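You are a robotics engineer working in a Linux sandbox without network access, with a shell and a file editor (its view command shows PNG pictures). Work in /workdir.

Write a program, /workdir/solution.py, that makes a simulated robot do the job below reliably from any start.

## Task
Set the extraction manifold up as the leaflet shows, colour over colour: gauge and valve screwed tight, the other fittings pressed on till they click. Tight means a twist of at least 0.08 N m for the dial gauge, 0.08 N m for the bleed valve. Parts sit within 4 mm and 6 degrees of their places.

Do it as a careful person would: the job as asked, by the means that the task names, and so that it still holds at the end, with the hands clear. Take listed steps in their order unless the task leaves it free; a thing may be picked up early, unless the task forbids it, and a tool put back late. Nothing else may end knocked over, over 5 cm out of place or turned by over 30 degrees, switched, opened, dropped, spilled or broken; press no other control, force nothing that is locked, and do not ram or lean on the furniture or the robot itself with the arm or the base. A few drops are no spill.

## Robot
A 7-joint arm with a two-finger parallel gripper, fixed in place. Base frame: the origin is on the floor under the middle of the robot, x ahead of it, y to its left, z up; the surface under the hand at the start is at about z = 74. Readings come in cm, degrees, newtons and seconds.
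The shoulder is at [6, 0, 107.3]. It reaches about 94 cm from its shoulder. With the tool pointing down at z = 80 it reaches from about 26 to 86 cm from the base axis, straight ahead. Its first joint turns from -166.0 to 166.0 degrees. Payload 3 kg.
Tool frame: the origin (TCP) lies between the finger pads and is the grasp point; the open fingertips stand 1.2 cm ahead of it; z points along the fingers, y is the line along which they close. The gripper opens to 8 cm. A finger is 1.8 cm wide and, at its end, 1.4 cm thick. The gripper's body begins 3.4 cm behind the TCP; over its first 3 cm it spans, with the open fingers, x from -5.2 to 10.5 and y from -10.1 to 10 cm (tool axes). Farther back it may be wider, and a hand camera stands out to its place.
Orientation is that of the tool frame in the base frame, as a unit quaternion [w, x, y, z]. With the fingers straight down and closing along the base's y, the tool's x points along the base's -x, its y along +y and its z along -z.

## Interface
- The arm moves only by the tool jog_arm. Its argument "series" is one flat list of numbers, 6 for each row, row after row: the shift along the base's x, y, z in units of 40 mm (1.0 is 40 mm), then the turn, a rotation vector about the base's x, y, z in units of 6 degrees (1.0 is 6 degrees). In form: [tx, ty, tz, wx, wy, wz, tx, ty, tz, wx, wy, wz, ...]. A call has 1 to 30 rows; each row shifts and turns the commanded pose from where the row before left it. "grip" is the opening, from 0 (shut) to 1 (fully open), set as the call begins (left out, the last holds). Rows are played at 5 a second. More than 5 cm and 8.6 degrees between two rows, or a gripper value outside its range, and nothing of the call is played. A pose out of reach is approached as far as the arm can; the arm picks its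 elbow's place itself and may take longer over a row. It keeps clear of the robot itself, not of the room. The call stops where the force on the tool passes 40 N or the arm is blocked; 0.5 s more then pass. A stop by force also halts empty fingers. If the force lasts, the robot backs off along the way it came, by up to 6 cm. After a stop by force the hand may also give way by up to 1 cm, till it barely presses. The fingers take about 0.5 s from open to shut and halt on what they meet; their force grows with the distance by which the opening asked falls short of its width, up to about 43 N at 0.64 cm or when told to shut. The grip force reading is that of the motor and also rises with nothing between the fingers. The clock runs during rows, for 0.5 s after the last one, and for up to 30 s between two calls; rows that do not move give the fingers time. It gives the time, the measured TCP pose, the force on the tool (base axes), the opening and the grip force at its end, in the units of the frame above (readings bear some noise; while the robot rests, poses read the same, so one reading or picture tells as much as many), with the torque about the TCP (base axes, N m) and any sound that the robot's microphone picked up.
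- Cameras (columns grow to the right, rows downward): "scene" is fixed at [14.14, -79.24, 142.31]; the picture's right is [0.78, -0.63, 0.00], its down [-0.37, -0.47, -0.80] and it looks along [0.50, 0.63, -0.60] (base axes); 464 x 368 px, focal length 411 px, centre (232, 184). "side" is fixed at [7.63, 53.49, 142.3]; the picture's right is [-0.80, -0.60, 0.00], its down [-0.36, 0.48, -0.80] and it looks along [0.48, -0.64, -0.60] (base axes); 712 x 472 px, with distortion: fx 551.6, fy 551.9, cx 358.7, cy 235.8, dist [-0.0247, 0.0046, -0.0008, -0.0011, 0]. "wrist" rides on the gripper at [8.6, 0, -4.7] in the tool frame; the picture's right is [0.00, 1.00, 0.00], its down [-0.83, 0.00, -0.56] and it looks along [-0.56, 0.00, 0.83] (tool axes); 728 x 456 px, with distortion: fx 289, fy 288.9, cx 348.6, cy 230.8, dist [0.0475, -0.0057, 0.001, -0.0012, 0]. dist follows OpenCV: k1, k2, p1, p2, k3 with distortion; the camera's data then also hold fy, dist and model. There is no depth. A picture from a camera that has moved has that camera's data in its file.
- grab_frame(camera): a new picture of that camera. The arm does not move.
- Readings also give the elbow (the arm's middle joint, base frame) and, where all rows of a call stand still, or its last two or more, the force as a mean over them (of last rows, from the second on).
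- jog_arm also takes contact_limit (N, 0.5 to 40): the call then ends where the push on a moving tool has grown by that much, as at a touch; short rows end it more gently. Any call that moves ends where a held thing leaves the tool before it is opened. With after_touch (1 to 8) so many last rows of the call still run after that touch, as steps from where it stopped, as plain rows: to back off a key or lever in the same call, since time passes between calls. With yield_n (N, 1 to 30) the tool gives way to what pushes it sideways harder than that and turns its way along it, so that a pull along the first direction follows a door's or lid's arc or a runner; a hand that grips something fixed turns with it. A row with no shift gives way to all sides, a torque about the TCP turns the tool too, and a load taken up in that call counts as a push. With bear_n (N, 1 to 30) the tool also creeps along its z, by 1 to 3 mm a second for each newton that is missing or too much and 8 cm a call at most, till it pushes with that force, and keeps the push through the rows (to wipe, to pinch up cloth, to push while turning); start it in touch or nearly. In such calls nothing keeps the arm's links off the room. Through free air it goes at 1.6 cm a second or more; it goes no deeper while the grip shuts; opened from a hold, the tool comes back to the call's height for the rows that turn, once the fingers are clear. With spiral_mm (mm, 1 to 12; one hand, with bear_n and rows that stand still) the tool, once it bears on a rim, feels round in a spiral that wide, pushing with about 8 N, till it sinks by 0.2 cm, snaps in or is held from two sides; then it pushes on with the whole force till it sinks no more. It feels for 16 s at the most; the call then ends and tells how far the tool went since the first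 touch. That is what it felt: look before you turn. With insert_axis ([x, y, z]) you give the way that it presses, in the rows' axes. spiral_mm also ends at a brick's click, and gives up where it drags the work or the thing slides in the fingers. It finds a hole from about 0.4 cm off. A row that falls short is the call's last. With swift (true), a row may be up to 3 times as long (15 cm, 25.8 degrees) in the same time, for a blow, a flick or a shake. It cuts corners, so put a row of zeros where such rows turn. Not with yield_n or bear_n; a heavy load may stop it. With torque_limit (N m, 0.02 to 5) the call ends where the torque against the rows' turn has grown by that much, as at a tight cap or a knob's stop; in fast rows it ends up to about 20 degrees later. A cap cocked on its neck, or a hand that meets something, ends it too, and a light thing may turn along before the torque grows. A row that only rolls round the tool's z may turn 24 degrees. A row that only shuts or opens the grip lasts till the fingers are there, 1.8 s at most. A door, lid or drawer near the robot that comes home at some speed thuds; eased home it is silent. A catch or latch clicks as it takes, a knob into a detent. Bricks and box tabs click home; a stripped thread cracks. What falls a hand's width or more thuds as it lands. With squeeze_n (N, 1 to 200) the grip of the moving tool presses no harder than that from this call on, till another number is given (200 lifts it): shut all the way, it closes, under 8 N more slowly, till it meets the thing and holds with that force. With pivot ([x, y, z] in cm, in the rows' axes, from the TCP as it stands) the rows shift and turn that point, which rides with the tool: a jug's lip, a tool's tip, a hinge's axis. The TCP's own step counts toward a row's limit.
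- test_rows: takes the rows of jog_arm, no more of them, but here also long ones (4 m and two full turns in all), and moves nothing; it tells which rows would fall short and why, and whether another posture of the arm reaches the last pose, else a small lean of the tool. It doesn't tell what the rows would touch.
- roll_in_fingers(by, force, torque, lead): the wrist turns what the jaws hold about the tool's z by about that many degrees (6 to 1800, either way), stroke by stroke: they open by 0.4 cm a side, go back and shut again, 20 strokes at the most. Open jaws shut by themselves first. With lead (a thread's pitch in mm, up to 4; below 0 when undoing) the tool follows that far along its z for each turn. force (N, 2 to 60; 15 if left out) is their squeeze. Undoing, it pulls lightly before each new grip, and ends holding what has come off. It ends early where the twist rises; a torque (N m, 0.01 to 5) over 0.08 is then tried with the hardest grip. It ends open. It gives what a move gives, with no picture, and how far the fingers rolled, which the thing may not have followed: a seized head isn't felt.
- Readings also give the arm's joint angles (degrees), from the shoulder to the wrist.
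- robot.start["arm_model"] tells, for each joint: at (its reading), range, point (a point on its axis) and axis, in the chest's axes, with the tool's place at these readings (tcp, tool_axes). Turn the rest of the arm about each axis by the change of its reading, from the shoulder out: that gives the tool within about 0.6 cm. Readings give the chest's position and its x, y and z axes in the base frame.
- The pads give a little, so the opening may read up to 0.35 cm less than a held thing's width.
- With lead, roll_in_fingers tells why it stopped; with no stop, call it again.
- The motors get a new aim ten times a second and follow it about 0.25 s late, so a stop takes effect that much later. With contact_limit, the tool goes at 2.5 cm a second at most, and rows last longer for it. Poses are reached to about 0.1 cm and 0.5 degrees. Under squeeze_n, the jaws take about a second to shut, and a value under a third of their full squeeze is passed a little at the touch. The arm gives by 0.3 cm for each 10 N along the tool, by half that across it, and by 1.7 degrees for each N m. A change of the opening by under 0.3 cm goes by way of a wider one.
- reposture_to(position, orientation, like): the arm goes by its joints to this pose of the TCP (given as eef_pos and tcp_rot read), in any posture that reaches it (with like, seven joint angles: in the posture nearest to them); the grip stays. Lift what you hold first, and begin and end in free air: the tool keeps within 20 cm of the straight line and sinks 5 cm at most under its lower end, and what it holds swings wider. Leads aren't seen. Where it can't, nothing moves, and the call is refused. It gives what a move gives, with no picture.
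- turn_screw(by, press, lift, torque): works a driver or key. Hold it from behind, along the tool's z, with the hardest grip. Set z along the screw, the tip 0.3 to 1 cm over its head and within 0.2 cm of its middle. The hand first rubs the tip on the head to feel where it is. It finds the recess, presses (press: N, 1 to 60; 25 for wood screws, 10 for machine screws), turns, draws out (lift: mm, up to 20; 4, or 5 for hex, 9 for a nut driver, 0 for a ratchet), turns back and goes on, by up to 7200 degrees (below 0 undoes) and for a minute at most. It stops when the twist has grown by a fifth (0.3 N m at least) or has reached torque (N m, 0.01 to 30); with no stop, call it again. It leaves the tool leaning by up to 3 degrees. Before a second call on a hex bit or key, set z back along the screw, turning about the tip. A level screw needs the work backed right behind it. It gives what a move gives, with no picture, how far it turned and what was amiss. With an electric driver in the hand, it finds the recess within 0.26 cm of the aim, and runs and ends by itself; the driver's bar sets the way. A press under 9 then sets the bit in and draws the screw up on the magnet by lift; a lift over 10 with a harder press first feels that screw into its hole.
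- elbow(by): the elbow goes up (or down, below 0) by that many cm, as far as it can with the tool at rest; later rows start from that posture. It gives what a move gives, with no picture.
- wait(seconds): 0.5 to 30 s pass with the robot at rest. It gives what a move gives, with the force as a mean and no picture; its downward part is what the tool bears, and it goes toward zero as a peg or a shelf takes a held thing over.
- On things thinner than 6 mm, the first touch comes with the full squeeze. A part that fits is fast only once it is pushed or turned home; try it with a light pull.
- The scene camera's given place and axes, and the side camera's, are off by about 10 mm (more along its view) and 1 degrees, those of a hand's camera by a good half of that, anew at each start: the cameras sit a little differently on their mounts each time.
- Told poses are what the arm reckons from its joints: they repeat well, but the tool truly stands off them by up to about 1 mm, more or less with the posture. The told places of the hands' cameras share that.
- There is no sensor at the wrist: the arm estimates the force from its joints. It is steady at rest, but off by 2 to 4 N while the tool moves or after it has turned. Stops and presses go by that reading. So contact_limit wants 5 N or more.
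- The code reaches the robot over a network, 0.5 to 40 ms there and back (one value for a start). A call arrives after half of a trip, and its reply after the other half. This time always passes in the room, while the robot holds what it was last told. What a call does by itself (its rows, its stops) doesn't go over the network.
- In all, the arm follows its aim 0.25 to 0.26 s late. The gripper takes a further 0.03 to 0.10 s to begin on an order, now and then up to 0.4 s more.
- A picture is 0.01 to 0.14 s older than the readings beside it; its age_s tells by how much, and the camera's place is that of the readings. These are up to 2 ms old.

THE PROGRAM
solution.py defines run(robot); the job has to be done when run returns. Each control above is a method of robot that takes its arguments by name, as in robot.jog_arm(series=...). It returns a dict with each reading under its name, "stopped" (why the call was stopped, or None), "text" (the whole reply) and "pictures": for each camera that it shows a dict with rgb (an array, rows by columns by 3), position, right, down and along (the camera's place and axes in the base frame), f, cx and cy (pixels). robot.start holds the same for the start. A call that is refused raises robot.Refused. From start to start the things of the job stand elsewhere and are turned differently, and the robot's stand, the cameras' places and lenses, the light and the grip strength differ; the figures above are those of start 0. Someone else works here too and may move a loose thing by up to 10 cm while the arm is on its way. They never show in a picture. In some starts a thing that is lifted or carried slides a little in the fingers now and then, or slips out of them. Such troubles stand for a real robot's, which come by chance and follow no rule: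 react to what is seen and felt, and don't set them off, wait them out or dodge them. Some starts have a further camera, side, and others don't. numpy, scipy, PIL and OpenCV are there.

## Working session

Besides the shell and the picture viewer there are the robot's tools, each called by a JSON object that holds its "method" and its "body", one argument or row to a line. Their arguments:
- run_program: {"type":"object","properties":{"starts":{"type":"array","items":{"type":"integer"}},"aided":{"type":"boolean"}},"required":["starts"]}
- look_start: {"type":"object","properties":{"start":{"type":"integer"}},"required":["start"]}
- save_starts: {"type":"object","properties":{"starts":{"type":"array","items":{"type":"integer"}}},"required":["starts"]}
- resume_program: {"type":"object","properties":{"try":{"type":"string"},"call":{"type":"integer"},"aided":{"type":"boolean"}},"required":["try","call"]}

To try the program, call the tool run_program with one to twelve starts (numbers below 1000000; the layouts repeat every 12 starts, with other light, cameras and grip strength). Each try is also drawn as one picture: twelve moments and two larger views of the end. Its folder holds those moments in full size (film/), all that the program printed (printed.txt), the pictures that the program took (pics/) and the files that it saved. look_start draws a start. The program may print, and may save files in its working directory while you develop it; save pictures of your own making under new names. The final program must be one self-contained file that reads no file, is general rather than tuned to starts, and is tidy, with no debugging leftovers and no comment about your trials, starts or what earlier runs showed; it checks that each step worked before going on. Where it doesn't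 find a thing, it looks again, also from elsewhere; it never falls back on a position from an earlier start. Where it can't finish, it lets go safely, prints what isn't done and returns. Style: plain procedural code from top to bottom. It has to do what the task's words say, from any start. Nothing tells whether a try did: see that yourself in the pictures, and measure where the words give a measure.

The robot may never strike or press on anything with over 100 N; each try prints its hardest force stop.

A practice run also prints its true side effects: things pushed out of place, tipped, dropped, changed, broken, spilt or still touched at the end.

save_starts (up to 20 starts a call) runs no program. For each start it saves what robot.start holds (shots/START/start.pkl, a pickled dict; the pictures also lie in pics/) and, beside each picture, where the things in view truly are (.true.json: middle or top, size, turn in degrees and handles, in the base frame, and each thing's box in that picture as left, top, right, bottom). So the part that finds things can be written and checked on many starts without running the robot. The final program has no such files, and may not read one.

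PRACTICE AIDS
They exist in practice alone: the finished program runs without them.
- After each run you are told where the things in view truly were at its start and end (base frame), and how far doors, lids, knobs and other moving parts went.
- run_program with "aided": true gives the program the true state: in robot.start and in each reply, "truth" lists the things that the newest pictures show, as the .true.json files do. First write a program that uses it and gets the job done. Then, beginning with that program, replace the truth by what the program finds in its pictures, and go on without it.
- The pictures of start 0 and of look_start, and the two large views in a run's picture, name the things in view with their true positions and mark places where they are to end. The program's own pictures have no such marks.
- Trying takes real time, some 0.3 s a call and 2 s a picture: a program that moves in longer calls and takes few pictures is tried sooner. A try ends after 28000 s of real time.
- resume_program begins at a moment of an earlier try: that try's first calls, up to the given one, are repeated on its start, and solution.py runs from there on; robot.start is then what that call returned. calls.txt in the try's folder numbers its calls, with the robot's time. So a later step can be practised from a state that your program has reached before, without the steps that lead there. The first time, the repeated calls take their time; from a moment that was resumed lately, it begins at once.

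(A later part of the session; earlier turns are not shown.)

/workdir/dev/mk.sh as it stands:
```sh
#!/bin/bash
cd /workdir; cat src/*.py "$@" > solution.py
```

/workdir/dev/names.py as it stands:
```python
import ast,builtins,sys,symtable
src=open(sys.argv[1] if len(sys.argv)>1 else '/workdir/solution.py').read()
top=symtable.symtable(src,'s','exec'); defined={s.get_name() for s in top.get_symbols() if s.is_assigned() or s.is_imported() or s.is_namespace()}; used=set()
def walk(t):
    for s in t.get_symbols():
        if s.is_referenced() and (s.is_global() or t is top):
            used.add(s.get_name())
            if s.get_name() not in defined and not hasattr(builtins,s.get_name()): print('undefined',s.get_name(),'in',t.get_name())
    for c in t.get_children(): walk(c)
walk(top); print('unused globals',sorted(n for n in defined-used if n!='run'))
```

```bash
cd /workdir && cat src/h_job.py
```

```text
# ---------------------------------------------------------------- the steps of the leaflet

def add(name, solids, marks=(), base=None, slot=(0, 0, 0)):
    """marks: the paints by which a part is found if it goes astray; base, slot: where it stands at first."""
    thing = make_thing(name, solids, None, IN_SLOT if base else ON_BENCH)
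    thing.marks, thing.base, thing.slot = marks, base, pose(slot)
    world.things.append(thing)
    return thing


def holds_at(point, width, yaws, leans=(0, 7, 14, 21), firm=True):
    """Grasps on an upright part that is so thick between the fingers, the plainest first.
    A grasp that is not firm serves only to take the part out of a tight spot."""
    return [Record(pose=hand_pose(point, yaw, lean), width=width, firm=firm) for lean in leans for yaw in yaws]


def make_step(part, way, holder, seat, depth, grasps, play, neck=None, ends=None, squeeze=200):
    """seat: the part's place in its holder's frame; depth: how far it goes in on the way there.
    play: by how much the fingers open wider than the part, to take it and to let it go.
    neck: how far from its tip a small part is taken when it lies.
    ends, for a round part: the ways that the hand may be turned on the holder."""
    return Record(part=part, way=way, holder=holder, seat=pose(seat), depth=depth, grasps=grasps, play=play,
                  neck=neck, ends=ends, squeeze=squeeze, point=grasps[0].pose[:3, 3], big=part.big,
                  lever=part.name.endswith("stopcock"), home=None, misses=[], stuck=False)


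def leaflet_steps():
    """Lists the things on the bench, and what is to be done with them in the leaflet's order."""
    lid, rack, gasket = add("lid", LID, ["green"]), add("rack", RACK, ["green"]), add("gasket", GASKET, ["black"])
    tank, tray, stand, leaflet = add("tank", TANK), add("tray", TRAY), add("stand", STAND), add("leaflet", LEAFLET)
    leaflet.lean = pose(rot=turn("x", -LEAFLET_LEAN))
    leaflet.slack = slack_about(leaflet.lean, (1, 1, 0.2, 1, 0.2, 4))
    any_way, outward, across, along = (0, 90, -90, 45, -45), (0, 20, -20, 40, -40), (90, -90), (0, 180)

    grasps = holds_at((0, 1.35, 8.7), 0.99, across, (0,))
    for width, yaws in (4.35, along), (0.99, across):
        grasps += holds_at((0, 1.35, 8.7), width, yaws, (0, -15, -30, -45, 25), False)
    steps = [make_step(rack, lower, tank, (0, 0, 1.0), 10.4, grasps, (2.4, 1.4))]
    for colour, x in zip(("red", "green", "blue", "yellow"), (-6.6, -2.2, 2.2, 6.6)):
        part = add(f"{colour} tube", tube(colour), [colour], stand, (x, 2.4, 0.6))
        steps.append(make_step(part, drop_in, rack, (ROW_X[colour], ROW_Y, 0.35), 4.3,
                               holds_at((0, 0, 8.2), 1.56, outward), (1.25, 0.35), 7.9, (0,), squeeze=20))
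    grasps = [grasp for x in (2.5, 1.0, -0.5) for grasp in holds_at((x, -5.0, 1.8), 1.21, across, (0,))]
    for x, y, yaws in (0, 5, across), (0, -5, across), (10.25, 0, along), (-10.25, 0, along):
        grasps += holds_at((x, y, 1.8), 1.21, yaws, (0, -25), False)
    steps.append(make_step(gasket, hook_over, tank, (0, 0, 10.8), 0.6, grasps, (2.2, 1.2)))
    grasps = holds_at((-0.15, 0.98, 5.35), 0.99, across, (0,))
    grasps += holds_at((-1.1, 1.0, 5.35), 3.15, along, (0, -15, -30, 15), False)
    steps.append(make_step(lid, hook_in, gasket, (0, 0, -1.6), 2.65, grasps, (0.7, 0.6)))
    gauge = add("gauge", GAUGE, ["black", "white"], tray, (-7.8, 2.7, 1.2))
    steps.append(make_step(gauge, screw, lid, (-7.2, 2.8, 3.8), 0.8, holds_at((0, 0, 3.1), 4.05, any_way, (0,)),
                           (1.45, 1.45), 2.9, outward, squeeze=30))
    valve = add("valve", VALVE, ["brass"], tray, (0, 2.7, 1.2))
    steps.append(make_step(valve, screw, lid, (3.4, 2.8, 3.8), 0.8, holds_at((0, 0, 3.5), 2.31, any_way, (0,)),
                           (1.3, 1.3), 2.9, outward, squeeze=30))
    nipple = add("nipple", NIPPLE, ["brass"], tray, (4.4, 2.7, 1.2))
    nipple.slack = (0.04, 0.04, 0.03, 0.3, 0.3, 1)
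    steps.append(make_step(nipple, press, lid, (8.4, 2.8, 3.9), 0.7, holds_at((0, 0, 2.9), 1.34, any_way),
                           (1.45, 0.85), 2.6, any_way))
    for name, y, x in (("left stopper", -2.7, -8.0), ("right stopper", 2.7, 8.0)):
        steps.append(make_step(add(name, STOPPER, ["black"], tray, (8.8, y, 1.3)), press, lid, (x, ROW_Y, 3.9), 0.7,
                               holds_at((0, 0, 2.15), 1.12, any_way), (1.7, 0.8), 2.05, any_way))
    for colour, x in zip(COLOURS, (-8.8, -4.4, 0, 4.4)):
        part = add(f"{colour} stopcock", stopcock(colour), [colour], tray, (x, -2.7, 1.3))
        part.slack = (0.3, 0.3, 0.05, 1, 1, 1)
        grasps = holds_at((0, -0.42, 3.0), 2.25, across) + holds_at((0, -0.42, 3.3), 2.25, across, (0,))
        grasps += holds_at((0, 0, 3.6), 1.13, along, (0, 7))
        steps.append(make_step(part, press, lid, (ROW_X[colour], ROW_Y, 3.9), 0.7, grasps, (1.25, 0.43), 2.9))
    for colour, x in zip(COLOURS, (-6.6, -2.2, 2.2, 6.6)):
        part = add(f"{colour} cartridge", cartridge(colour), [colour], stand, (x, -2.4, 0.6))
        steps.append(make_step(part, press, lid, (ROW_X[colour], ROW_Y, 7.2), 0.7, holds_at((0, 0, 5.6), 1.45, outward),
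                               (1.85, 1.55), 5.2, across))
    return steps


# ---------------------------------------------------------------- choosing a grasp

ALL_ROUND = sorted(range(-165, 181, 15), key=abs)
LEANS = (-40, -35, -25, -15, 0, 15, 22)


def upright(thing, point):
    """The thing's pose, set upright about one of its points."""
    return flat_pose(*apply(thing.pose, point), yaw_of(thing.pose)) @ pose(np.negative(point))


def stands(step):
    return step.big or tilt_of(step.part.pose) < 30


def rest_of(step):
    """The part's pose where it rests. A slight tilt is the picture's own error."""
    slight = tilt_of(step.part.pose) < (4 if step.part.astray else 8)
    return upright(step.part, step.point) if slight else step.part.pose


def seat_of(step, spin=0):
    return spun(upright(step.holder, step.seat[:3, 3]) @ step.seat, spin)


def slant(grasp):
    """The angle between the fingers and the part's axis."""
    return 180 - tilt_of(grasp)


def slanted(grasp):
    return slant(grasp) > 27


def askew(step, grasp):
    """Tells whether the part must be taken anew before it is made fast: a screw is turned about the fingers'
    axis, and a lever points the right way only if the fingers have squared it."""
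    if step.lever:
        return slanted(grasp) or min(abs(grasp[:2, 1])) > 0.1
    return step.way is screw and slant(grasp) > 3


def shortfall(step, grasp):
    """How far above its seat a tube is let go: the hand has no room to go deeper."""
    return 0 if step.way is not drop_in else 2.2 if slanted(grasp) else 0.45


def best_spin(step, grasp, width):
    """The turn of the part in its seat that leaves the hand enough room, or else the most, and that room."""
    yaw = np.degrees(np.arctan2(-grasp[1, 1], -grasp[0, 1]))
    ends = ALL_ROUND if slanted(grasp) and not step.big else step.ends
    spins = [end - yaw for end in ends] if ends else [0]
    tools = [raised(seat_of(step, spin) @ grasp, shortfall(step, grasp)) for spin in spins]
    rooms = [min(0.3, room_at(tool, width + step.play[1], step.part)) for tool in tools]
    best = int(np.argmax(rooms - 0.1 * np.linspace(0, 1, len(rooms))))
    return spins[best], rooms[best]


def reaching_down(step, point, yaw, lean):
    """A tool pose at a point of a fallen part, whose fingers close level: across the part at yaw 0."""
    along = step.part.pose[:3, 0 if tilt_of(step.part.pose) > 160 else 2]
    rot = turn("z", np.degrees(np.arctan2(along[1], along[0])) + yaw) @ turn("y", -lean) @ DOWN
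    return pose(apply(step.part.pose, point), rot)


def level_grasp(step, tool, width, firm):
    """The grasp at this tool pose, raised till the fingertips are clear of what the part lies on."""
    tips = apply(tool, finger_points(width + step.play[0]))
    spare = max(tool[2, 3], apply(step.part.pose, (0, 0, step.neck / 2))[2]) - 0.3 - tips[:, 2].min()
    lift = 0
    for _ in range(3):
        lift = min(spare, lift + max(0, 0.11 - clearance(tips + (0, 0, lift), step.part)))
    return Record(pose=inverse(step.part.pose) @ raised(tool, lift), width=width, firm=firm)


def neck_grasps(step):
    """Grasps across a fallen part's neck. Those that point most nearly along the part come first."""
    yaws = range(0, 360, 30 if tilt_of(step.part.pose) > 160 and not step.lever else 180)
    tools = [reaching_down(step, (*step.point[:2], step.neck), yaw, lean) for yaw in yaws for lean in LEANS]
    return sorted((level_grasp(step, tool, step.grasps[0].width, True) for tool in tools),
                  key=lambda grasp: slant(grasp.pose))


def makeshift_grasps(step):
    """Grasps anywhere on a fallen part and at any angle, good enough to lift it out of a tight spot."""
    skin, grasps = skin_of(step.part), []
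    for yaw, lean, share, aside in product(sorted(range(0, 360, 20), key=lambda yaw: -abs(np.cos(np.radians(yaw)))),
                                           (0, -30, 20), (0.6, 0.95, 0.3), (0, 0.55, -0.55)):
        tool = reaching_down(step, (0, 0, share * skin[:, 2].max()), yaw, lean) @ pose((aside, 0, 0))
        points = apply(inverse(tool) @ step.part.pose, skin)
        between = points[(abs(points[:, 0]) < 1.0) & (points[:, 2] < 1.2), 1]
        if len(between) and 0.9 < np.ptp(between) < 8 - step.play[0]:
            tool = tool @ pose((0, (between.min() + between.max()) / 2, 0))
            grasps.append(level_grasp(step, tool, np.ptp(between), False))
    return grasps


def merit_of(step, grasp):
    """The room that the grasp leaves where the part rests. A grasp that has missed before counts less."""
    tool = rest_of(step) @ grasp.pose
    room = room_at(tool, grasp.width + step.play[0], step.part)
    misses = sum(close(tool, miss, 0.6, 4) for miss in step.misses)
    return (min(0.3, room) if stands(step) else 3 * min(0.08, room)) - 0.5 * misses


def merit_at_end(step, grasp):
    """The room that the grasp leaves where it takes the part. A grasp that calls for a second one counts less."""
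    if not grasp.firm:
        room = room_at(step.home @ grasp.pose, grasp.width + step.play[1], step.part)
        return min(0.3, room) - (5 if close(step.home, step.part.pose, 1, 5) else 0.5)
    return max(-0.5, best_spin(step, grasp.pose, grasp.width)[1] if slant(grasp.pose) < 78 else -1)


def best_grasp(step):
    """The plainest grasp that leaves enough room at both ends of the way, or else the one that leaves most."""
    best, most, roomiest = None, -np.inf, -np.inf
    for rank, grasp in enumerate(step.grasps if stands(step) else neck_grasps(step)):
        merit = merit_of(step, grasp)
        if merit - 0.015 * rank + 0.3 > most:
            total = merit - 0.015 * rank + merit_at_end(step, grasp)
            if total > most:
                best, most, roomiest = grasp, total, merit
    if stands(step) or roomiest > 0:
        return best
    return max([best] + makeshift_grasps(step), key=lambda grasp: merit_of(step, grasp))


# ---------------------------------------------------------------- picking a part up

HOVER = 4.5


def still_there(step, view, close_up):
    """Finds the part anew. Tells whether it is still where it was. Only a close picture shows that a part is
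    missing from its slot: from afar, steel is faint against the tray."""
    part, before = step.part, step.part.pose
    if step.big and not part.astray:
        return stays(part, view)
    if part.base:
        sort_by_colour(part.base, view, part.base.pose)
        if not seen(part.base, view):
            spotted(part.base, view)
    if (seen(part, view, None if part.base else ASTRAY, FAINT if part.base else 0.3)
            or part.astray and fills_outline(part, view, part.pose)):
        if step.lever and stands(step):
            twist = difference(part.pose, lever_pose(part, view, ALL_ROUND))[5]
            part.pose = spun(part.pose, twist * (abs(twist) > 8))
    elif part.base and not stays(part.base, view):
        return False
    elif close_up:
        find_stray(part)
        return False
    return close(before, part.pose, 0.8, 8)


def short_of(step, grasp, distance):
    """The tool pose so far short of the grasp: along the part's axis, or above it if it lies."""
    rest = rest_of(step)
    return pose(distance * rest[:3, 2] if stands(step) else (0, 0, distance)) @ rest @ grasp.pose


def hover_over(step):
    """Brings the open fingers just above the part, and returns the grasp to take it with."""
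    part = step.part
    for _ in range(5):
        grasp = best_grasp(step)
        grip = (grasp.width + step.play[0]) / 8
        if ((part.astray or still_there(step, look_down_from(rest_of(step) @ grasp.pose, grip=grip), False))
                and still_there(step, look_from(short_of(step, grasp, HOVER), grip=grip), True)):
            return grasp if stands(step) else best_grasp(step)
    raise Trouble(f"the {part.name} does not stay in one place")


def pick(step, grasp):
    part, target, clear = step.part, rest_of(step) @ grasp.pose, short_of(step, grasp, 3)
    step.misses.append(target)
    travel(short_of(step, grasp, HOVER - 1))
    touched = move(target, pace=0.35, contact_limit=10)
    if touched and arm.pose[2, 3] > target[2, 3] + 0.2 or not close(arm.pose, target, 0.35, 2):
        raise Trouble(f"the fingers did not get round the {part.name}")
    if arm.pose[2, 3] > target[2, 3] + 0.12:  # a finger rests on something, and would drop as it shuts
        move(raised(arm.pose, 0.03))
    lag = step_pose(difference(target, arm.pose) * (1, 0, 1, 0, 1, 0))
    set_fingers(0, step.squeeze)
    width = arm.opening
    if not (grasp.width - 0.25 if grasp.firm else 0.5) < width < grasp.width + 0.25:
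        set_fingers(grasp.width + step.play[0])
        if not step.big and width < 0.5:
            find_stray(part)
        raise Trouble(f"the fingers closed to {width} cm, which is not the {part.name}")
    step.misses.pop()
    arm.held, arm.width, arm.hold, arm.source = part, width, inverse(grasp.pose @ lag), (part.base, part.pose)
    arm.firm, part.base, part.astray = grasp.firm, None, part.astray and slanted(grasp.pose)
    if "snap" in arm.told:
        raise Trouble(f"the {part.name} clicked home as the fingers took it")
    move(clear, pace=1.5)
    check_hold(step, look())


def check_hold(step, view):
    """Measures how the part sits in the fingers: it may have slid, swivelled or twisted between them.
    On a small part, slight changes are the picture's own error."""
    part, tool = arm.held, tool_of(view)
    if step.lever and not slanted(inverse(arm.hold)):
        guesses = part.pose, lever_pose(part, view, ALL_ROUND[:7], (0, 0.4, 0.8, 1.2))
        slack = slack_about(pose((0, 0.42, -2.2)), (0.06, 0.1, 0.3, 3, 1, 20))  # it can rock on the end of its plug
        fits = [fitted(part, view, guess, slack) for guess in guesses]
        turned = fits[int(fits[1][1] > fits[0][1] + 0.1)][0]
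        if abs(difference(part.pose, turned)[5]) > 4.7:
            part.pose, arm.hold, arm.width = turned, inverse(tool) @ turned, arm.opening
    square = pose(rot=turn("y", np.degrees(np.arctan2(-arm.hold[0, 2], -arm.hold[2, 2]))))
    hold = inverse(square) @ arm.hold
    slack = slack_about(hold, (0.3, 0.05, 0.2, 0.5, 4, 3) if step.big else (0.06, 0.1, 0.4, 0.05, 2, 1))
    where, support = fitted(part, view, part.pose, slack)
    if support < 0.55:
        for slide in 0.5, 1.0, -0.5:
            other, better = fitted(part, view, part.pose @ pose((0, 0, -slide)), slack)
            if better > max(support + 0.2, 0.6):
                where, support = other, better
    if support > BORNE_OUT:
        change = difference(np.eye(4), inverse(tool @ square) @ where @ inverse(hold))
        if not step.big:
            change[abs(change) < (0.2, np.inf, 0.17, np.inf, 3, np.inf)] = 0
        arm.hold = square @ step_pose(change) @ hold
        part.pose = tool @ arm.hold


# ---------------------------------------------------------------- bringing it to its place

def landmark_of(step):
    """What shows best where the seat is. The tank is of glass, but the rack fits closely in it."""
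    return next((rider for rider in riders(step.holder) if rider.name == "rack"), step.holder)


def bring(step):
    """Holds the part just above its seat, and returns the seat as a close picture shows it.
    A big part hides its seat, which was looked at before it was picked up."""
    arrived = np.linalg.norm(arm.held.pose[:2, 3] - seat_of(step)[:2, 3]) < 1
    if not arrived:
        move(raised(arm.aim, 5), pace=2.5)
    for _ in range(4):
        aslant, spin = slanted(inverse(arm.hold)), best_spin(step, inverse(arm.hold), arm.width)[0]
        above = aloft(seat_of(step) @ hand_pose(step.point) if aslant else seat_of(step, spin) @ inverse(arm.hold))
        if not (arrived or step.big or stays(landmark_of(step), look_from(above))):
            continue
        view = look_from(raised(seat_of(step, spin) @ inverse(arm.hold), step.depth + 1.2))
        check_hold(step, view)
        if step.big or aslant or stays(landmark_of(step), view):
            return seat_of(step, spin)
        arrived = False
    raise Trouble(f"the {step.holder.name} does not stay in one place")


def sink(step, seat, force, beyond):
    """Lowers the part toward its seat till it meets something. Returns how far above the seat it is then."""
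    target = seat @ inverse(arm.hold)
    if not close(arm.aim, raised(target, step.depth + 0.4), 0.06, 0.5):
        travel(raised(target, step.depth + 0.4))
    move(raised(target, -beyond), pace=0.4 if step.depth > 2 else 0.2, contact_limit=force)
    return arm.held.pose[2, 3] - seat[2, 3]


def feel_in(step, seat, force, beyond):
    """Lowers the part into the opening. Where it meets the rim, it tries beside that point, chiefly in the
    direction in which a part can slide between the fingers."""
    axes = 0.25 * turn("z", yaw_of(seat @ inverse(arm.hold)))
    inside = 0.53 if step.way is screw else min(step.depth - 0.22, 0.75 + max(0, -beyond))
    shifts = [(0, 0), (1, 0), (-1, 0), (0, 0.8), (0, -0.8), (2, 0), (-2, 0), *np.multiply(CORNERS, (1, 0.8))]
    seats, heights = [pose(axes @ (x, y, 0)) @ seat for x, y in shifts], []
    for guess in seats:
        heights.append(sink(step, guess, force, beyond))
        if heights[-1] < inside or "snap" in arm.told:
            return
    lowest = int(np.argmin(heights))
    if heights[lowest] > min(inside + 0.25, max(heights) - 0.15):
        raise Trouble(f"the {step.part.name} does not go into its place")
    sink(step, seats[lowest], force, beyond)


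def let_go(step, base):
    part, arm.held = arm.held, None
    part.base = base
    set_fingers(arm.width + step.play[1])
    move(raised(arm.aim, HOVER), pace=1.5)


def lower(step, seat):
    """If an end of the rack meets the rim, the rack swivels in the fingers with little force.
    So a picture has to show that it is inside before it goes all the way down."""
    hold, height = arm.hold, sink(step, seat, 10, 0.7 - step.depth)
    check_hold(step, look())
    if height > step.depth - 0.45 or abs(difference(hold, arm.hold)[4]) > 1.8:
        raise Trouble("the rack has met the rim of the tank")
    move(raised(seat, -0.25) @ inverse(hold), pace=0.4, contact_limit=15)
    if arm.held.pose[2, 3] - seat[2, 3] > 0.75:
        raise Trouble("the rack does not go down into the tank")
    let_go(step, step.holder)


def tipped(seat, corner, outward, height, tilts):
    """The tool pose that holds the part tipped down toward its front right corner."""
    tilt = pose(corner, turn("y", tilts[0]) @ turn("x", tilts[1])) @ pose(np.negative(corner))
    return seat @ pose((outward[0], -outward[1], height)) @ tilt @ inverse(arm.hold)


def hook_over(step, seat):
    """The gasket's lip has only 1 mm to spare round the tank, so it is hooked over one corner first,
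    drawn up against the two walls there, and then laid flat."""
    corner = (10.6, -5.35, 0)
    travel(tipped(seat, corner, (0.4, 0.4), 1.2, (1.5, 3)))
    for outward, height, tilts in ((0.4, 0.15, (1.5, 3)), (-0.25, 0.15, (1.5, 3)), (-0.25, 0.25, (0, 0))):
        move(tipped(seat, corner, (outward, outward), height, tilts), pace=0.2, contact_limit=12)
    middle = arm.held.pose @ pose((0.12, -0.12, 0)) @ inverse(arm.hold)
    move(middle, raised(middle, -0.4), pace=0.1, contact_limit=8)
    if arm.held.pose[2, 3] - seat[2, 3] > 0.4:
        raise Trouble("the gasket does not go over the rim")
    let_go(step, step.holder)


def hook_in(step, seat):
    """The lid's legs have as little to spare inside the tank. One leg goes in and is drawn to the end wall,
    then the second; both are drawn to the front wall, and then the other two clear the back."""
    corner = (8.9, -3.65, 0)
    travel(tipped(seat, corner, (-0.35, -0.35), 3.2, (3.5, 9)))
    for outward, tilts in (((-0.35, -0.35), (3.5, 9)), ((0.17, -0.35), (3.5, 9)), ((0.17, -0.35), (0, 9)),
                           ((0.05, 0.25), (0, 9)), ((0.05, 0.3), (0, 0))):
        move(tipped(seat, corner, outward, 1.7, tilts), pace=0.2, contact_limit=14)
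    move(tipped(seat, corner, (0, 0.1), 1.0, (0, 0)), pace=0.2, contact_limit=14)
    move(tipped(seat, corner, (0, 0.1), -0.25, (0, 0)), pace=0.3, contact_limit=15)
    if arm.held.pose[2, 3] - seat[2, 3] > 0.4:
        raise Trouble("the lid does not go into the tank")
    let_go(step, step.holder)


def drop_in(step, seat):
    feel_in(step, seat, 13, -shortfall(step, inverse(arm.hold)))
    let_go(step, step.holder)


def press(step, seat):
    feel_in(step, seat, 14, 0.5)
    if "snap" not in arm.told:
        move(raised(arm.pose, -1.0), pace=0.15, contact_limit=25)
    if "snap" not in arm.told:
        raise Trouble(f"the {step.part.name} did not click")
    move(raised(arm.pose, 0.03))
    let_go(step, step.holder)


def screw(step, seat):
    feel_in(step, seat, 8, 0.0)
    part, arm.held = arm.held, None
    part.base, part.pose = step.holder, seat
    for _ in range(4):
        if "rose to the torque" not in arm.told and arm.opening > 1:
            note(arm.robot.roll_in_fingers(by=1800, force=15, torque=0.12, lead=1.0))
    arm.aim = arm.pose
    move(raised(arm.aim, HOVER), pace=1.5)
    if "rose to the torque" not in arm.told:
        step.stuck = in_place(step, seat)
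        raise Trouble(f"the {part.name} does not get tight")


# ---------------------------------------------------------------- taking a part anew

def set_in(step, seat):
    """Stands the part loosely in its place, from where it can be taken with a better grasp."""
    feel_in(step, seat, 7, -0.38 if step.lever else 0)
    let_go(step, None)
    step.part.pose, step.part.astray = raised(seat_of(step) if step.ends else seat, 0.2), True


def set_down(step, tool, base=None):
    travel(raised(tool, 3))
    move(tool, pace=0.4, contact_limit=8)
    let_go(step, base)


def free_spot(step):
    """The tool pose that lays a small part on the freest spot of the bench, as flat as the hand allows and with
    its top away from the robot."""
    spots = block((44, 64), (-40, 24), (world.level + 2,) * 2, 4)
    spot = max(spots, key=lambda p: min(17, gap(p[None], others(step.part))) - np.hypot(p[0] - 50, p[1] + 8) / 30)
    choices = []
    for yaw in range(0, 360, 30):
        for lean in range(-45, 46, 5):
            tool = pose(spot, turn("z", yaw) @ turn("y", -lean) @ DOWN)
            where = tool @ arm.hold
            ends = [apply(where, (x, y, z))[2] - radius * np.sin(np.radians(tilt_of(where)))
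                    for _, x, y, z0, z1, radius, *_ in step.part.solids for z in (z0, z1)]
            touch = world.level - min(ends)
            hand = np.r_[apply(tool, HAND)[:, 2] - 0.85, apply(tool, finger_points(arm.width))[:, 2] - 0.1]
            lift = max(touch, world.level - hand.min())
            cost = abs(tilt_of(where) - 90) / 15 + lift - touch + abs(np.arctan2(where[1, 2], where[0, 2])) / 2
            choices.append((cost, raised(tool, lift)))
    tools = (tool for _, tool in sorted(choices, key=lambda choice: choice[0]))
    tool = next((tool for tool in tools if room_at(tool, arm.width + step.play[1], step.part) > 0), None)
    if tool is None:
        raise Trouble(f"there is no room to lay the {step.part.name} down")
    return tool


def lay_down(step):
    set_down(step, step.home @ inverse(arm.hold) if step.big else free_spot(step))
    find_stray(step.part)


# ---------------------------------------------------------------- the whole job

def in_place(step, seat):
    """Tells whether a picture shows the part in its seat."""
    part = step.part
    part.pose, part.astray = seat, False
    from_afar = step.big or slanted(inverse(arm.hold))
    view = look_from(raised(seat_of(step) @ hand_pose(step.point), 10)) if from_afar else look()
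    slack = (0.3, 0.3, 0.3, 2, 2, 2) if step.big else (0.05, 0.05, 0.4, 1, 1, 3)
    shown = seen(part, view, slack, BORNE_OUT if step.big else FAINT)
    return (shown or step.way is drop_in and colour_share(part, view, seat) > 0.6) and close(seat, part.pose, 0.45, 5)


def sight_seat(step):
    """Looks at a big part's seat while the hand is still empty."""
    for _ in range(4):
        above = flat_pose(*step.holder.pose[:2, 3], world.level, yaw_of(step.holder.pose)) @ hand_pose((0, -5, 25), 90)
        if stays(landmark_of(step), look_down_from(above, grip=1)):
            return
    raise Trouble(f"the {step.holder.name} does not stay in one place")


def attempt(step):
    """Takes the part to its place, or to where it can be grasped better. Tells whether the step is done."""
    if arm.held is None:
        if step.part.near is not None:
            find_stray(step.part)
        if step.big and np.linalg.norm(step.part.pose[:2, 3] - step.holder.pose[:2, 3]) > 18:
            sight_seat(step)
        grasp, seat, where = hover_over(step), seat_of(step), step.part.pose
        if step.big and close(seat, where, 0.25, 1.2):
            return True
        if step.way is drop_in and close(spun(seat, yaw_of(inverse(seat) @ where)), where, 0.4, 5):
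            return True
        pick(step, grasp)
    grasp = inverse(arm.hold)
    if not arm.firm or slant(grasp) > 78 or slant(grasp) > 60 and best_spin(step, grasp, arm.width)[1] < 0:
        lay_down(step)
        return False
    seat = bring(step)
    if step.lever:  # it cannot be turned any more once it has clicked
        check_hold(step, look_from(raised(seat, step.depth + 0.4) @ inverse(arm.hold)))
    if askew(step, inverse(arm.hold)):
        set_in(step, seat)
        return False
    step.way(step, seat)
    if not in_place(step, seat):
        raise Trouble(f"the {step.part.name} is not seen in its place")
    return True


def mount(step):
    part, failures, step.home = step.part, 0, step.part.pose
    for _ in range(12):
        arm.told, done = "", False
        try:
            done = attempt(step)
        except Trouble as trouble:
            print(f"Trouble: {trouble}.")
            failures = failures + 1 if arm.held else 0
            if failures >= (2 if step.big else 3):  # it may not sit in the fingers as it seems to
                failures, arm.firm = 0, False
        if not done and ("snap" in arm.told or "rose to the torque" in arm.told):  # pulling would lift the lid
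            if arm.held:
                let_go(step, step.holder)
            part.pose, done = seat_of(step), True
        if done:
            part.base, part.astray = step.holder, False
            return
        if step.stuck:
            break
        if part.base is step.holder:
            part.base, part.astray = None, True
    raise Trouble(f"the {part.name} could not be put in its place")


def withdraw(step, rest):
    """Puts back what the hand still holds, and takes the hand clear of everything."""
    try:
        if arm.held:
            set_down(step, arm.source[1] @ inverse(arm.hold), arm.source[0])
        travel(above_all(rest))
    except (Trouble, arm.robot.Refused) as trouble:
        print(f"The hand may not be clear: {trouble}.")


def run(robot):
    arm.robot = robot
    note(robot.start)
    rest = arm.aim = arm.pose
    steps, done = leaflet_steps(), 0
    try:
        survey(world.things[0])
        for step in steps:
            mount(step)
            done += 1
    except (Trouble, robot.Refused) as trouble:
        print(f"Stopped: {trouble}. Not done: {', '.join(step.part.name for step in steps[done:])}.")
    withdraw(steps[min(done, len(steps) - 1)], rest)
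```

```bash
cd /workdir && dev/mk.sh dev/log.py && python3 dev/names.py; cat dev/log.py; cat dev/jt.sh; awk 'length>120' src/*.py; ls runs | tail -5
```

```text
unused globals []


# ---- development logging
import time as _time, re as _re
np.set_printoptions(precision=2,suppress=True,linewidth=220)
_JOINTS=open('joints.txt','w'); _LOG=open('log.txt','w'); _S=Record(n=0,t=0,truth={},last={},w=8,held=None)
def L(*a): print(f'[{_S.n}|{_S.t:.0f}]',*a,file=_LOG,flush=True)
_NAMES={'manifold tank':'tank','collection rack':'rack','tank gasket':'gasket','manifold lid':'lid','dial gauge':'gauge','bleed valve':'valve','hose nipple':'nipple','port stopper':'stopper'}
class _Proxy:
    Refused=Exception
    def __init__(s,r): s.r=r; s.start=r.start; s.Refused=r.Refused
    def __getattr__(s,k):
        f=getattr(s.r,k)
        def g(**kw):
            r=f(**kw); _S.n+=1; _S.t=r.get('time',_S.t)
            tx=r.get('text','')
            if 'eef_pos' in r:
                j=r.get('joint angles',r.get('joint_angles')); _S.j=j
                print(_S.n,k,*r['eef_pos'],round(heading(pose(r['eef_pos'],Rotation.from_quat(np.roll(r['tcp_rot'],-1)).as_matrix()))),'|',*j,'|',*r['elbow'],'SHORT' if 'out of reach' in tx else '',file=_JOINTS,flush=True)
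                if 'out of reach' in tx: L(' * short',_re.findall(r'out of reach[^\n]*',tx)[0][50:170],j)
            heard=_re.findall(r'heard[^\n]*',tx)
            if r.get('stopped') or heard or k=='roll_in_fingers' or 'spiral_mm' in kw: L('  ',k,r.get('stopped'),heard,'F',r.get('contact_force'),'w',r.get('grip_width'),_re.findall(r'fingers rolled[^\n]*',tx))
            if arm.held and abs(r.get('grip_width',arm.width)-_S.w)>0.06 and _S.held is arm.held: L(' * width',_S.w,'->',r.get('grip_width'))
            _S.w=r.get('grip_width',_S.w); _S.held=arm.held
            if 'truth' in r and k=='grab_frame':
                _S.truth={}
                for t in r['truth']:
                    n=_NAMES.get(t['name'],t['name'].replace(' banded','')); _S.truth.setdefault(n,[]).append(t)
                    if n!='stopper':
                        o=_S.last.get(n)
                        if o and not (arm.held and arm.held.name==n) and np.linalg.norm(np.subtract(o['centre'],t['centre']))>0.6: L('   TRUTH',n,o['centre'],o['yaw'],'->',t['centre'],t['yaw'],t['tilt'])
                        _S.last[n]=t
            return r
        return g
def _err(thing,where):
    ts=_S.truth.get(thing.name if 'stopper' not in thing.name else 'stopper')
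    if not ts: return ''
    t=min(ts,key=lambda t:np.linalg.norm(np.subtract(t['centre'],where[:3,3])))
    c=apply(where,(0,-0.6 if 'stopcock' in thing.name else 0,t['size'][2]/2))
    return f"err {(c-t['centre'])@where[:3,:3]} yaw {wrap(yaw_of(where)-t['yaw']):.1f} tilt {tilt_of(where):.1f}/{t['tilt']}"
_fitted=fitted
def fitted(thing,view,where,*a,**k):
    p,s=_fitted(thing,view,where,*a,**k)
    if not(thing.name in ('tray','stand') and s>0.6 and np.linalg.norm(difference(where,p)[:3])<0.3): L(f'   {sys._getframe(2).f_code.co_name[:10]} fit {thing.name} {s:.2f} d',difference(where,p),_err(thing,p))
    return p,s
import sys
def _true(name):
    ts=_S.truth.get(name if 'stopper' not in name else 'stopper',[])
    return [(t['centre'],t['yaw'],t['tilt']) for t in ts]
def _ax(m): return f"tilt {tilt_of(m):.0f} bear {np.degrees(np.arctan2(m[1,2],m[0,2])):.0f}"
_untwist=untwist
def untwist():
    j=arm.joints; _untwist()
    if j is not arm.joints: L(' * untwist',j[:3],'->',arm.joints[:3])
def _wrap(name):
    f=globals()[name]
    def g(*a,**k):
        what=getattr(getattr(a[0],'part',a[0]),'name','') if a else ''
        if name in ('mount','search_bench','calibrated'): L(name,what)
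        if name in ('find_stray','lay_down','set_in'): L(' *',name,what)
        if name=='check_hold': h0=arm.hold
        t0=_time.process_time()
        try: r=f(*a,**k)
        except Trouble as e:
            if not hasattr(e,'told'): L(' !',name,what,e); e.told=1
            raise
        if name=='pick':
            gr=a[1]; L(' *' if slanted(gr.pose) or not gr.firm else '  ','picked w',arm.width,'' if gr.firm else 'loose','heading',round(heading(arm.aim)),'slant',round(slant(gr.pose)),'lean',round(180-tilt_of(arm.aim)),'room',round(room_at(arm.source[1]@gr.pose,gr.width+a[0].play[0],a[0].part),2),np.round(best_spin(a[0],gr.pose,gr.width),2))
        if name=='sink': L('  sink',round(r,2),'lateral',difference(a[1],arm.held.pose)[:2])
        if name in('hook_in','hook_over'): L('  hooked',difference(a[1],a[0].part.pose))
        if name=='calibrated': L('  ',r,difference(np.eye(4),rig.correction),world.level,difference(MOUNT,rig.mount))
        if name=='inspected' and not r: L(' * inspected',a[1].round(0),r)
        if name=='likeliest': L(' * likeliest',apply(r[0],(0,0,a[0].solids[:,4].max()/2)).round(1),_ax(r[0]),'sup',round(r[1],2),'true',min(_true(what),key=lambda t:np.linalg.norm(t[0]-a[2][0]),default=''),'cpu',round(_time.process_time()-t0,1))
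        if name=='check_hold' and arm.held and not close(h0,arm.hold,0.1,1.5): L(' * hold' if not a[0].big or not close(h0,arm.hold,0.4,4) else '   hold',difference(h0,arm.hold).round(1),_err(arm.held,arm.held.pose))
        if name=='in_place': L('   in_place' if r else ' * not in_place',_err(a[0].part,a[1]))
        return r
    globals()[name]=g
for _n in ('mount','attempt','hover_over','pick','bring','sink','search_bench','calibrated','in_place','hook_in','hook_over','find_stray','lay_down','set_in','inspected','likeliest','check_hold'): _wrap(_n)
_run=run
def run(robot):
    t0=_time.process_time(); _run(_Proxy(robot)); L('end cpu',_time.process_time()-t0)
import pickle as _pk
_STATES=open('states.pkl','wb')
_look=look
def look():
    v=_look()
    _pk.dump((_S.n,dict(things={t.name:(t.pose,t.slot,t.base.name if t.base else None) for t in world.things},astray=[t.name for t in world.things if t.astray],held=arm.held.name if arm.held else None,hold=arm.hold,corr=rig.correction,mount=rig.mount,gain=rig.gain,opening=arm.opening,level=world.level,truth=_S.truth)),_STATES); _STATES.flush()
    return v
awk -v lo=$2 -v hi=$3 -v st=$4 '$1>=lo && $1<=hi && NR%st==0 {printf "%s [%.0f %.0f %.0f] h%s | %.0f %.0f %.0f %.0f %.0f %.0f %.0f | elb %.0f %.0f %.0f %s\n",$1,$3,$4,$5,$6,$8,$9,$10,$11,$12,$13,$14,$16,$17,$18,$19}' runs/$1/joints.txt
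050_start2008
051_start2009
052_start2009
053_start2005
053_start2008
```

{"method": "run_program", "body": {
  "starts": [2005,2008]
}}

```text
start 2005: the program ran to its end; ended at 899 s after 465 calls; force stops 0; side effects: none; picture: runs/054_start2005/film.png
truly, at the start (base frame, cm): manifold tank middle [54.4, -11.4, 79.7], turned -95.0 degrees; collection rack middle [69.3, 13.5, 78.9], turned -90.0 degrees; tank gasket middle [47.6, 17.5, 74.5], turned -102.0 degrees; manifold lid middle [69.1, -39.1, 77.0], turned -96.0 degrees; red banded tube middle [85.1, 14.2, 78.9], turned -95.0 degrees; yellow banded tube middle [85.9, 23.0, 78.9], turned -95.0 degrees; green banded tube middle [84.7, 9.8, 78.9], turned -95.0 degrees; blue banded tube middle [85.5, 18.6, 78.9], turned -95.0 degrees; dial gauge middle [58.0, -30.1, 77.1], turned -101.0 degrees; bleed valve middle [56.5, -37.8, 76.9], turned -101.0 degrees; hose nipple middle [55.7, -42.1, 77.4], turned -101.0 degrees; port stopper middle [49.5, -45.4, 76.5], turned -101.0 degrees; port stopper middle [54.8, -46.4, 76.5], turned -101.0 degrees; red stopcock middle [51.6, -32.4, 77.2], turned -101.0 degrees; yellow stopcock middle [49.9, -41.0, 77.2], turned -101.0 degrees; green stopcock middle [52.4, -28.1, 77.2], turned -101.0 degrees
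truly, at the end (base frame, cm): manifold tank middle [54.4, -11.4, 79.7], turned -95.0 degrees; collection rack middle [54.5, -11.3, 79.9], turned -95.0 degrees; tank gasket middle [54.5, -11.3, 85.3], turned -95.0 degrees; manifold lid middle [54.5, -11.4, 86.3], turned -95.0 degrees; red banded tube middle [52.9, -6.4, 79.7], turned -96.0 degrees; yellow banded tube middle [52.7, -9.6, 79.7], turned -95.0 degrees; green banded tube middle [52.3, -12.7, 79.7], turned -97.0 degrees; blue banded tube middle [52.0, -15.8, 79.7], turned -98.0 degrees; dial gauge middle [58.0, -4.5, 89.0], turned -179.0 degrees; bleed valve middle [57.0, -15.0, 88.8], turned -84.0 degrees; hose nipple middle [56.5, -20.0, 89.3], turned -95.0 degrees; port stopper middle [53.3, -3.2, 88.4], turned 174.0 degrees; port stopper middle [51.8, -19.2, 88.4], turned -96.0 degrees; red stopcock middle [52.5, -6.4, 89.1], turned -95.0 degrees; yellow stopcock middle [52.2, -9.6, 89.1], turned -96.0 degrees; green stopcock middle [51.9, -12.8, 89.1], turned -95.0 degrees

start 2008: the program ran to its end; ended at 577 s after 358 calls; force stops 0; side effects: none; picture: runs/054_start2008/film.png
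truly, at the start (base frame, cm): manifold tank middle [56.8, -9.4, 79.7], turned -70.0 degrees; collection rack middle [68.5, 17.8, 78.9], turned -93.0 degrees; tank gasket middle [52.9, 16.8, 74.5], turned -73.0 degrees; manifold lid middle [69.6, -37.5, 77.0], turned -117.0 degrees; red banded tube middle [86.1, 16.2, 78.9], turned -77.0 degrees; yellow banded tube middle [84.1, 24.8, 78.9], turned -77.0 degrees; green banded tube middle [87.1, 11.9, 78.9], turned -77.0 degrees; blue banded tube middle [85.1, 20.5, 78.9], turned -77.0 degrees; dial gauge middle [54.9, -29.9, 77.1], turned -103.0 degrees; bleed valve middle [53.1, -37.5, 76.9], turned -103.0 degrees; hose nipple middle [52.1, -41.8, 77.4], turned -103.0 degrees; port stopper middle [45.8, -44.8, 76.5], turned -103.0 degrees; port stopper middle [51.1, -46.1, 76.5], turned -103.0 degrees; red stopcock middle [48.5, -31.9, 77.2], turned -103.0 degrees; yellow stopcock middle [46.4, -40.5, 77.2], turned -103.0 degrees; green stopcock middle [49.5, -27.6, 77.2], turned -103.0 degrees
truly, at the end (base frame, cm): manifold tank middle [56.8, -9.4, 79.7], turned -70.0 degrees; collection rack middle [56.9, -9.4, 79.9], turned -70.0 degrees; tank gasket middle [56.8, -9.4, 85.3], turned -70.0 degrees; manifold lid middle [77.3, -39.5, 78.9], turned -91.0 degrees; red banded tube middle [53.4, -5.6, 79.7], turned -71.0 degrees; yellow banded tube middle [54.4, -8.5, 79.7], turned -71.0 degrees; green banded tube middle [55.5, -11.4, 79.7], turned -71.0 degrees; blue banded tube middle [56.6, -14.5, 79.7], turned -70.0 degrees; dial gauge middle [54.9, -29.9, 77.1], turned -103.0 degrees; bleed valve middle [53.1, -37.5, 76.9], turned -103.0 degrees; hose nipple middle [52.1, -41.8, 77.4], turned -103.0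 degrees; port stopper middle [45.8, -44.8, 76.5], turned -103.0 degrees; port stopper middle [51.1, -46.1, 76.5], turned -103.0 degrees; red stopcock middle [48.5, -31.9, 77.2], turned -103.0 degrees; yellow stopcock middle [46.4, -40.5, 77.2], turned -103.0 degrees; green stopcock middle [49.5, -27.6, 77.2], turned -103.0 degrees
Trouble: the lid slipped out of the fingers.
Trouble: the lid is nowhere to be seen.
Trouble: the lid is nowhere to be seen.
Trouble: the lid is nowhere to be seen.
Trouble: the lid is nowhere to be seen.
Trouble: the lid is nowhere to be seen.
Trouble: the lid is nowhere to be seen.
Trouble: the lid is nowhere to be seen.
Trouble: the lid is nowhere to be seen.
Trouble: the lid is nowhere to be seen.
Trouble: the lid is nowhere to be seen.
Trouble: the lid is nowhere to be seen.
Stopped: the lid could not be put in its place. Not done: lid, gauge, valve, nipple, left stopper, right stopper, red stopcock, yellow stopcock, green stopcock, blue stopcock, red cartridge, yellow cartridge, green cartridge, blue cartridge.
```

```bash
cd /workdir && grep -n "untwist\|short" runs/054_start2005/log.txt runs/054_start2008/log.txt | cut -c1-200; grep -n "mount lid" runs/054_start2008/log.txt; awk '/mount lid/{f=1} f' runs/054_start2008/log.txt | cut -c1-200 | head -90
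```

```text
runs/054_start2005/log.txt:47:[47|85]  * untwist [56.2, 13.5, -69.1] -> [5.8, -29.7, -39.3]
runs/054_start2005/log.txt:118:[188|302]  * untwist [94.8, 2.6, -107.8] -> [5.6, -29.5, -39.3]
runs/054_start2008/log.txt:97:[130|206]  * untwist [54.1, -15.3, -67.1] -> [-1.6, -28.5, -40.6]
runs/054_start2008/log.txt:118:[169|271]  * untwist [26.5, 47.9, -66.8] -> [-1.7, -28.6, -40.4]
runs/054_start2008/log.txt:127:[183|299]  * untwist [22.7, -43.8, -65.9] -> [-1.9, -28.7, -40.2]
runs/054_start2008/log.txt:144:[231|379]  * untwist [37.5, 28.1, -70.1] -> [-1.8, -28.8, -40.3]
runs/054_start2008/log.txt:157:[281|457]  * untwist [36.5, 26.4, -68.2] -> [-1.6, -28.7, -40.3]
runs/054_start2008/log.txt:170:[331|536]  * untwist [36.1, 26.2, -67.6] -> [-1.6, -28.9, -40.5]
106:[152|240] mount lid
176:[357|573]  ! mount lid the lid could not be put in its place
[152|240] mount lid
[154|244]    stays fit gasket 0.78 d [ 0.04  0.01  0.   -0.01  0.08  0.06] 
[156|248]    stays fit lid 0.86 d [-0.02 -0.01 -0.01  0.01 -0.05  0.  ] 
[158|252]    stays fit lid 0.83 d [-0.01 -0.01  0.06  0.03 -0.01 -0.04] 
[163|258]    g fit lid 0.60 d [ 0.02  0.12  0.04  0.05 -0.13 -0.01] 
[163|258]    hold [ 0.   0.1  0.   0.1 -0.1 -0. ] 
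[163|258]    picked w 0.99  heading 91 slant 0 lean 0 room 3.14 [0.  0.3]
[165|261]    jog_arm stopped in row 8: the held thing left the tool; the commanded pose is now the measured one ['heard: thud'] F [0.1, -1.2, -2.9] w 0.0 []
[165|261]  * width 0.99 -> 0.0
[165|261]  ! bring lid the lid slipped out of the fingers
[165|261]  * find_stray lid
[167|265]    nearest_fi fit lid 0.00 d [-0.    0.02  0.01 -0.21  0.48 -0.76] 
[169|271]  * untwist [26.5, 47.9, -66.8] -> [-1.7, -28.6, -40.4]
[171|274]    nearest_fi fit lid 0.00 d [-0.    0.01  0.01 -0.12  0.33 -0.79] 
[171|274]  * inspected [ 81. -42.  75.] False
[171|274]  * inspected [ 81. -44.  75.] False
[173|281]    nearest_fi fit lid 0.00 d [-0.05  0.02  0.01 -0.28 -0.55 -0.07] 
[175|285]    nearest_fi fit lid 0.00 d [-0.01  0.    0.01 -0.11  0.11 -0.16] 
[177|287]    nearest_fi fit lid 0.00 d [ 0.02  0.02  0.02 -0.36  1.44 -1.69] 
[179|289]    nearest_fi fit lid 0.00 d [ 0.  0.  0.  0.  0. -0.] 
[181|292]    nearest_fi fit lid 0.00 d [ 0.04  0.02  0.   -0.76  1.26 -0.85] 
[183|299]  * untwist [22.7, -43.8, -65.9] -> [-1.9, -28.7, -40.2]
[185|302]    nearest_fi fit lid 0.00 d [ 0.01 -0.   -0.    0.04 -0.02  0.06] 
[187|304]    nearest_fi fit lid 0.01 d [-0.06  0.   -0.04 -1.02 -4.17  1.53] 
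[189|309]    nearest_fi fit lid 0.00 d [ 0.01 -0.   -0.01 -0.07 -0.37 -0.1 ] 
[191|314]    nearest_fi fit lid 0.00 d [0. 0. 0. 0. 0. 0.] 
[191|314]  ! find_stray lid the lid is nowhere to be seen
[193|318]    stays fit gasket 0.71 d [-0.01 -0.01 -0.   -0.02  0.08 -0.03] 
[195|320]    stays fit lid 0.00 d [-1.04  0.04  0.01  0.    0.    0.74] 
[195|320] search_bench lid
[207|336]  ! search_bench lid the lid is nowhere to be seen
[209|342]    stays fit gasket 0.71 d [ 0.   -0.   -0.01 -0.01  0.05  0.05] 
[211|344]    stays fit lid 0.00 d [-0.79 -0.19  0.01  0.    0.    1.01] 
[211|344] search_bench lid
[223|360]  ! search_bench lid the lid is nowhere to be seen
[225|365]    stays fit gasket 0.82 d [ 0.03  0.   -0.02 -0.01  0.03  0.01] 
[227|368]    stays fit lid 0.00 d [-0.89 -0.11  0.01  0.    0.    0.91] 
[227|368] search_bench lid
[231|379]  * untwist [37.5, 28.1, -70.1] -> [-1.8, -28.8, -40.3]
[241|391]  ! search_bench lid the lid is nowhere to be seen
[243|396]    stays fit gasket 0.68 d [-0.02  0.    0.    0.04 -0.01  0.01] 
[245|399]    stays fit lid 0.00 d [-0.87 -0.1   0.01  0.    0.    0.84] 
[245|399] search_bench lid
[257|415]  ! search_bench lid the lid is nowhere to be seen
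[259|420]    stays fit gasket 0.69 d [ 0.01  0.01  0.03  0.    0.01 -0.09] 
[261|423]    stays fit lid 0.00 d [-0.91 -0.04  0.01  0.    0.    0.78] 
[261|423] search_bench lid
[273|439]  ! search_bench lid the lid is nowhere to be seen
[275|444]    stays fit gasket 0.71 d [-0.   -0.01 -0.03 -0.01 -0.    0.05] 
[277|447]    stays fit lid 0.00 d [-0.78 -0.21  0.01  0.    0.    1.04] 
[277|447] search_bench lid
[281|457]  * untwist [36.5, 26.4, -68.2] -> [-1.6, -28.7, -40.3]
[291|470]  ! search_bench lid the lid is nowhere to be seen
[293|475]    stays fit gasket 0.67 d [-0.02  0.01  0.01  0.02 -0.01  0.02] 
[295|478]    stays fit lid 0.00 d [-0.75 -0.19  0.01  0.    0.    0.97] 
[295|478] search_bench lid
[307|494]  ! search_bench lid the lid is nowhere to be seen
[309|499]    stays fit gasket 0.67 d [0.02 0.   0.01 0.03 0.01 0.01] 
[311|502]    stays fit lid 0.00 d [-0.83 -0.09  0.01  0.    0.    0.84] 
[311|502] search_bench lid
[323|518]  ! search_bench lid the lid is nowhere to be seen
[325|523]    stays fit gasket 0.70 d [-0.01 -0.01 -0.02 -0.    0.03 -0.02] 
[327|526]    stays fit lid 0.00 d [-0.84 -0.13  0.01  0.    0.    0.93] 
[327|526] search_bench lid
[331|536]  * untwist [36.1, 26.2, -67.6] -> [-1.6, -28.9, -40.5]
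[341|548]  ! search_bench lid the lid is nowhere to be seen
[343|554]    stays fit gasket 0.77 d [ 0.02 -0.03  0.01 -0.02  0.02 -0.  ] 
[345|556]    stays fit lid 0.00 d [-0.9  -0.08  0.01  0.    0.    0.84] 
[345|556] search_bench lid
[357|573]  ! search_bench lid the lid is nowhere to be seen
[357|573]  ! mount lid the lid could not be put in its place
[358|577] end cpu 86.894656422
```

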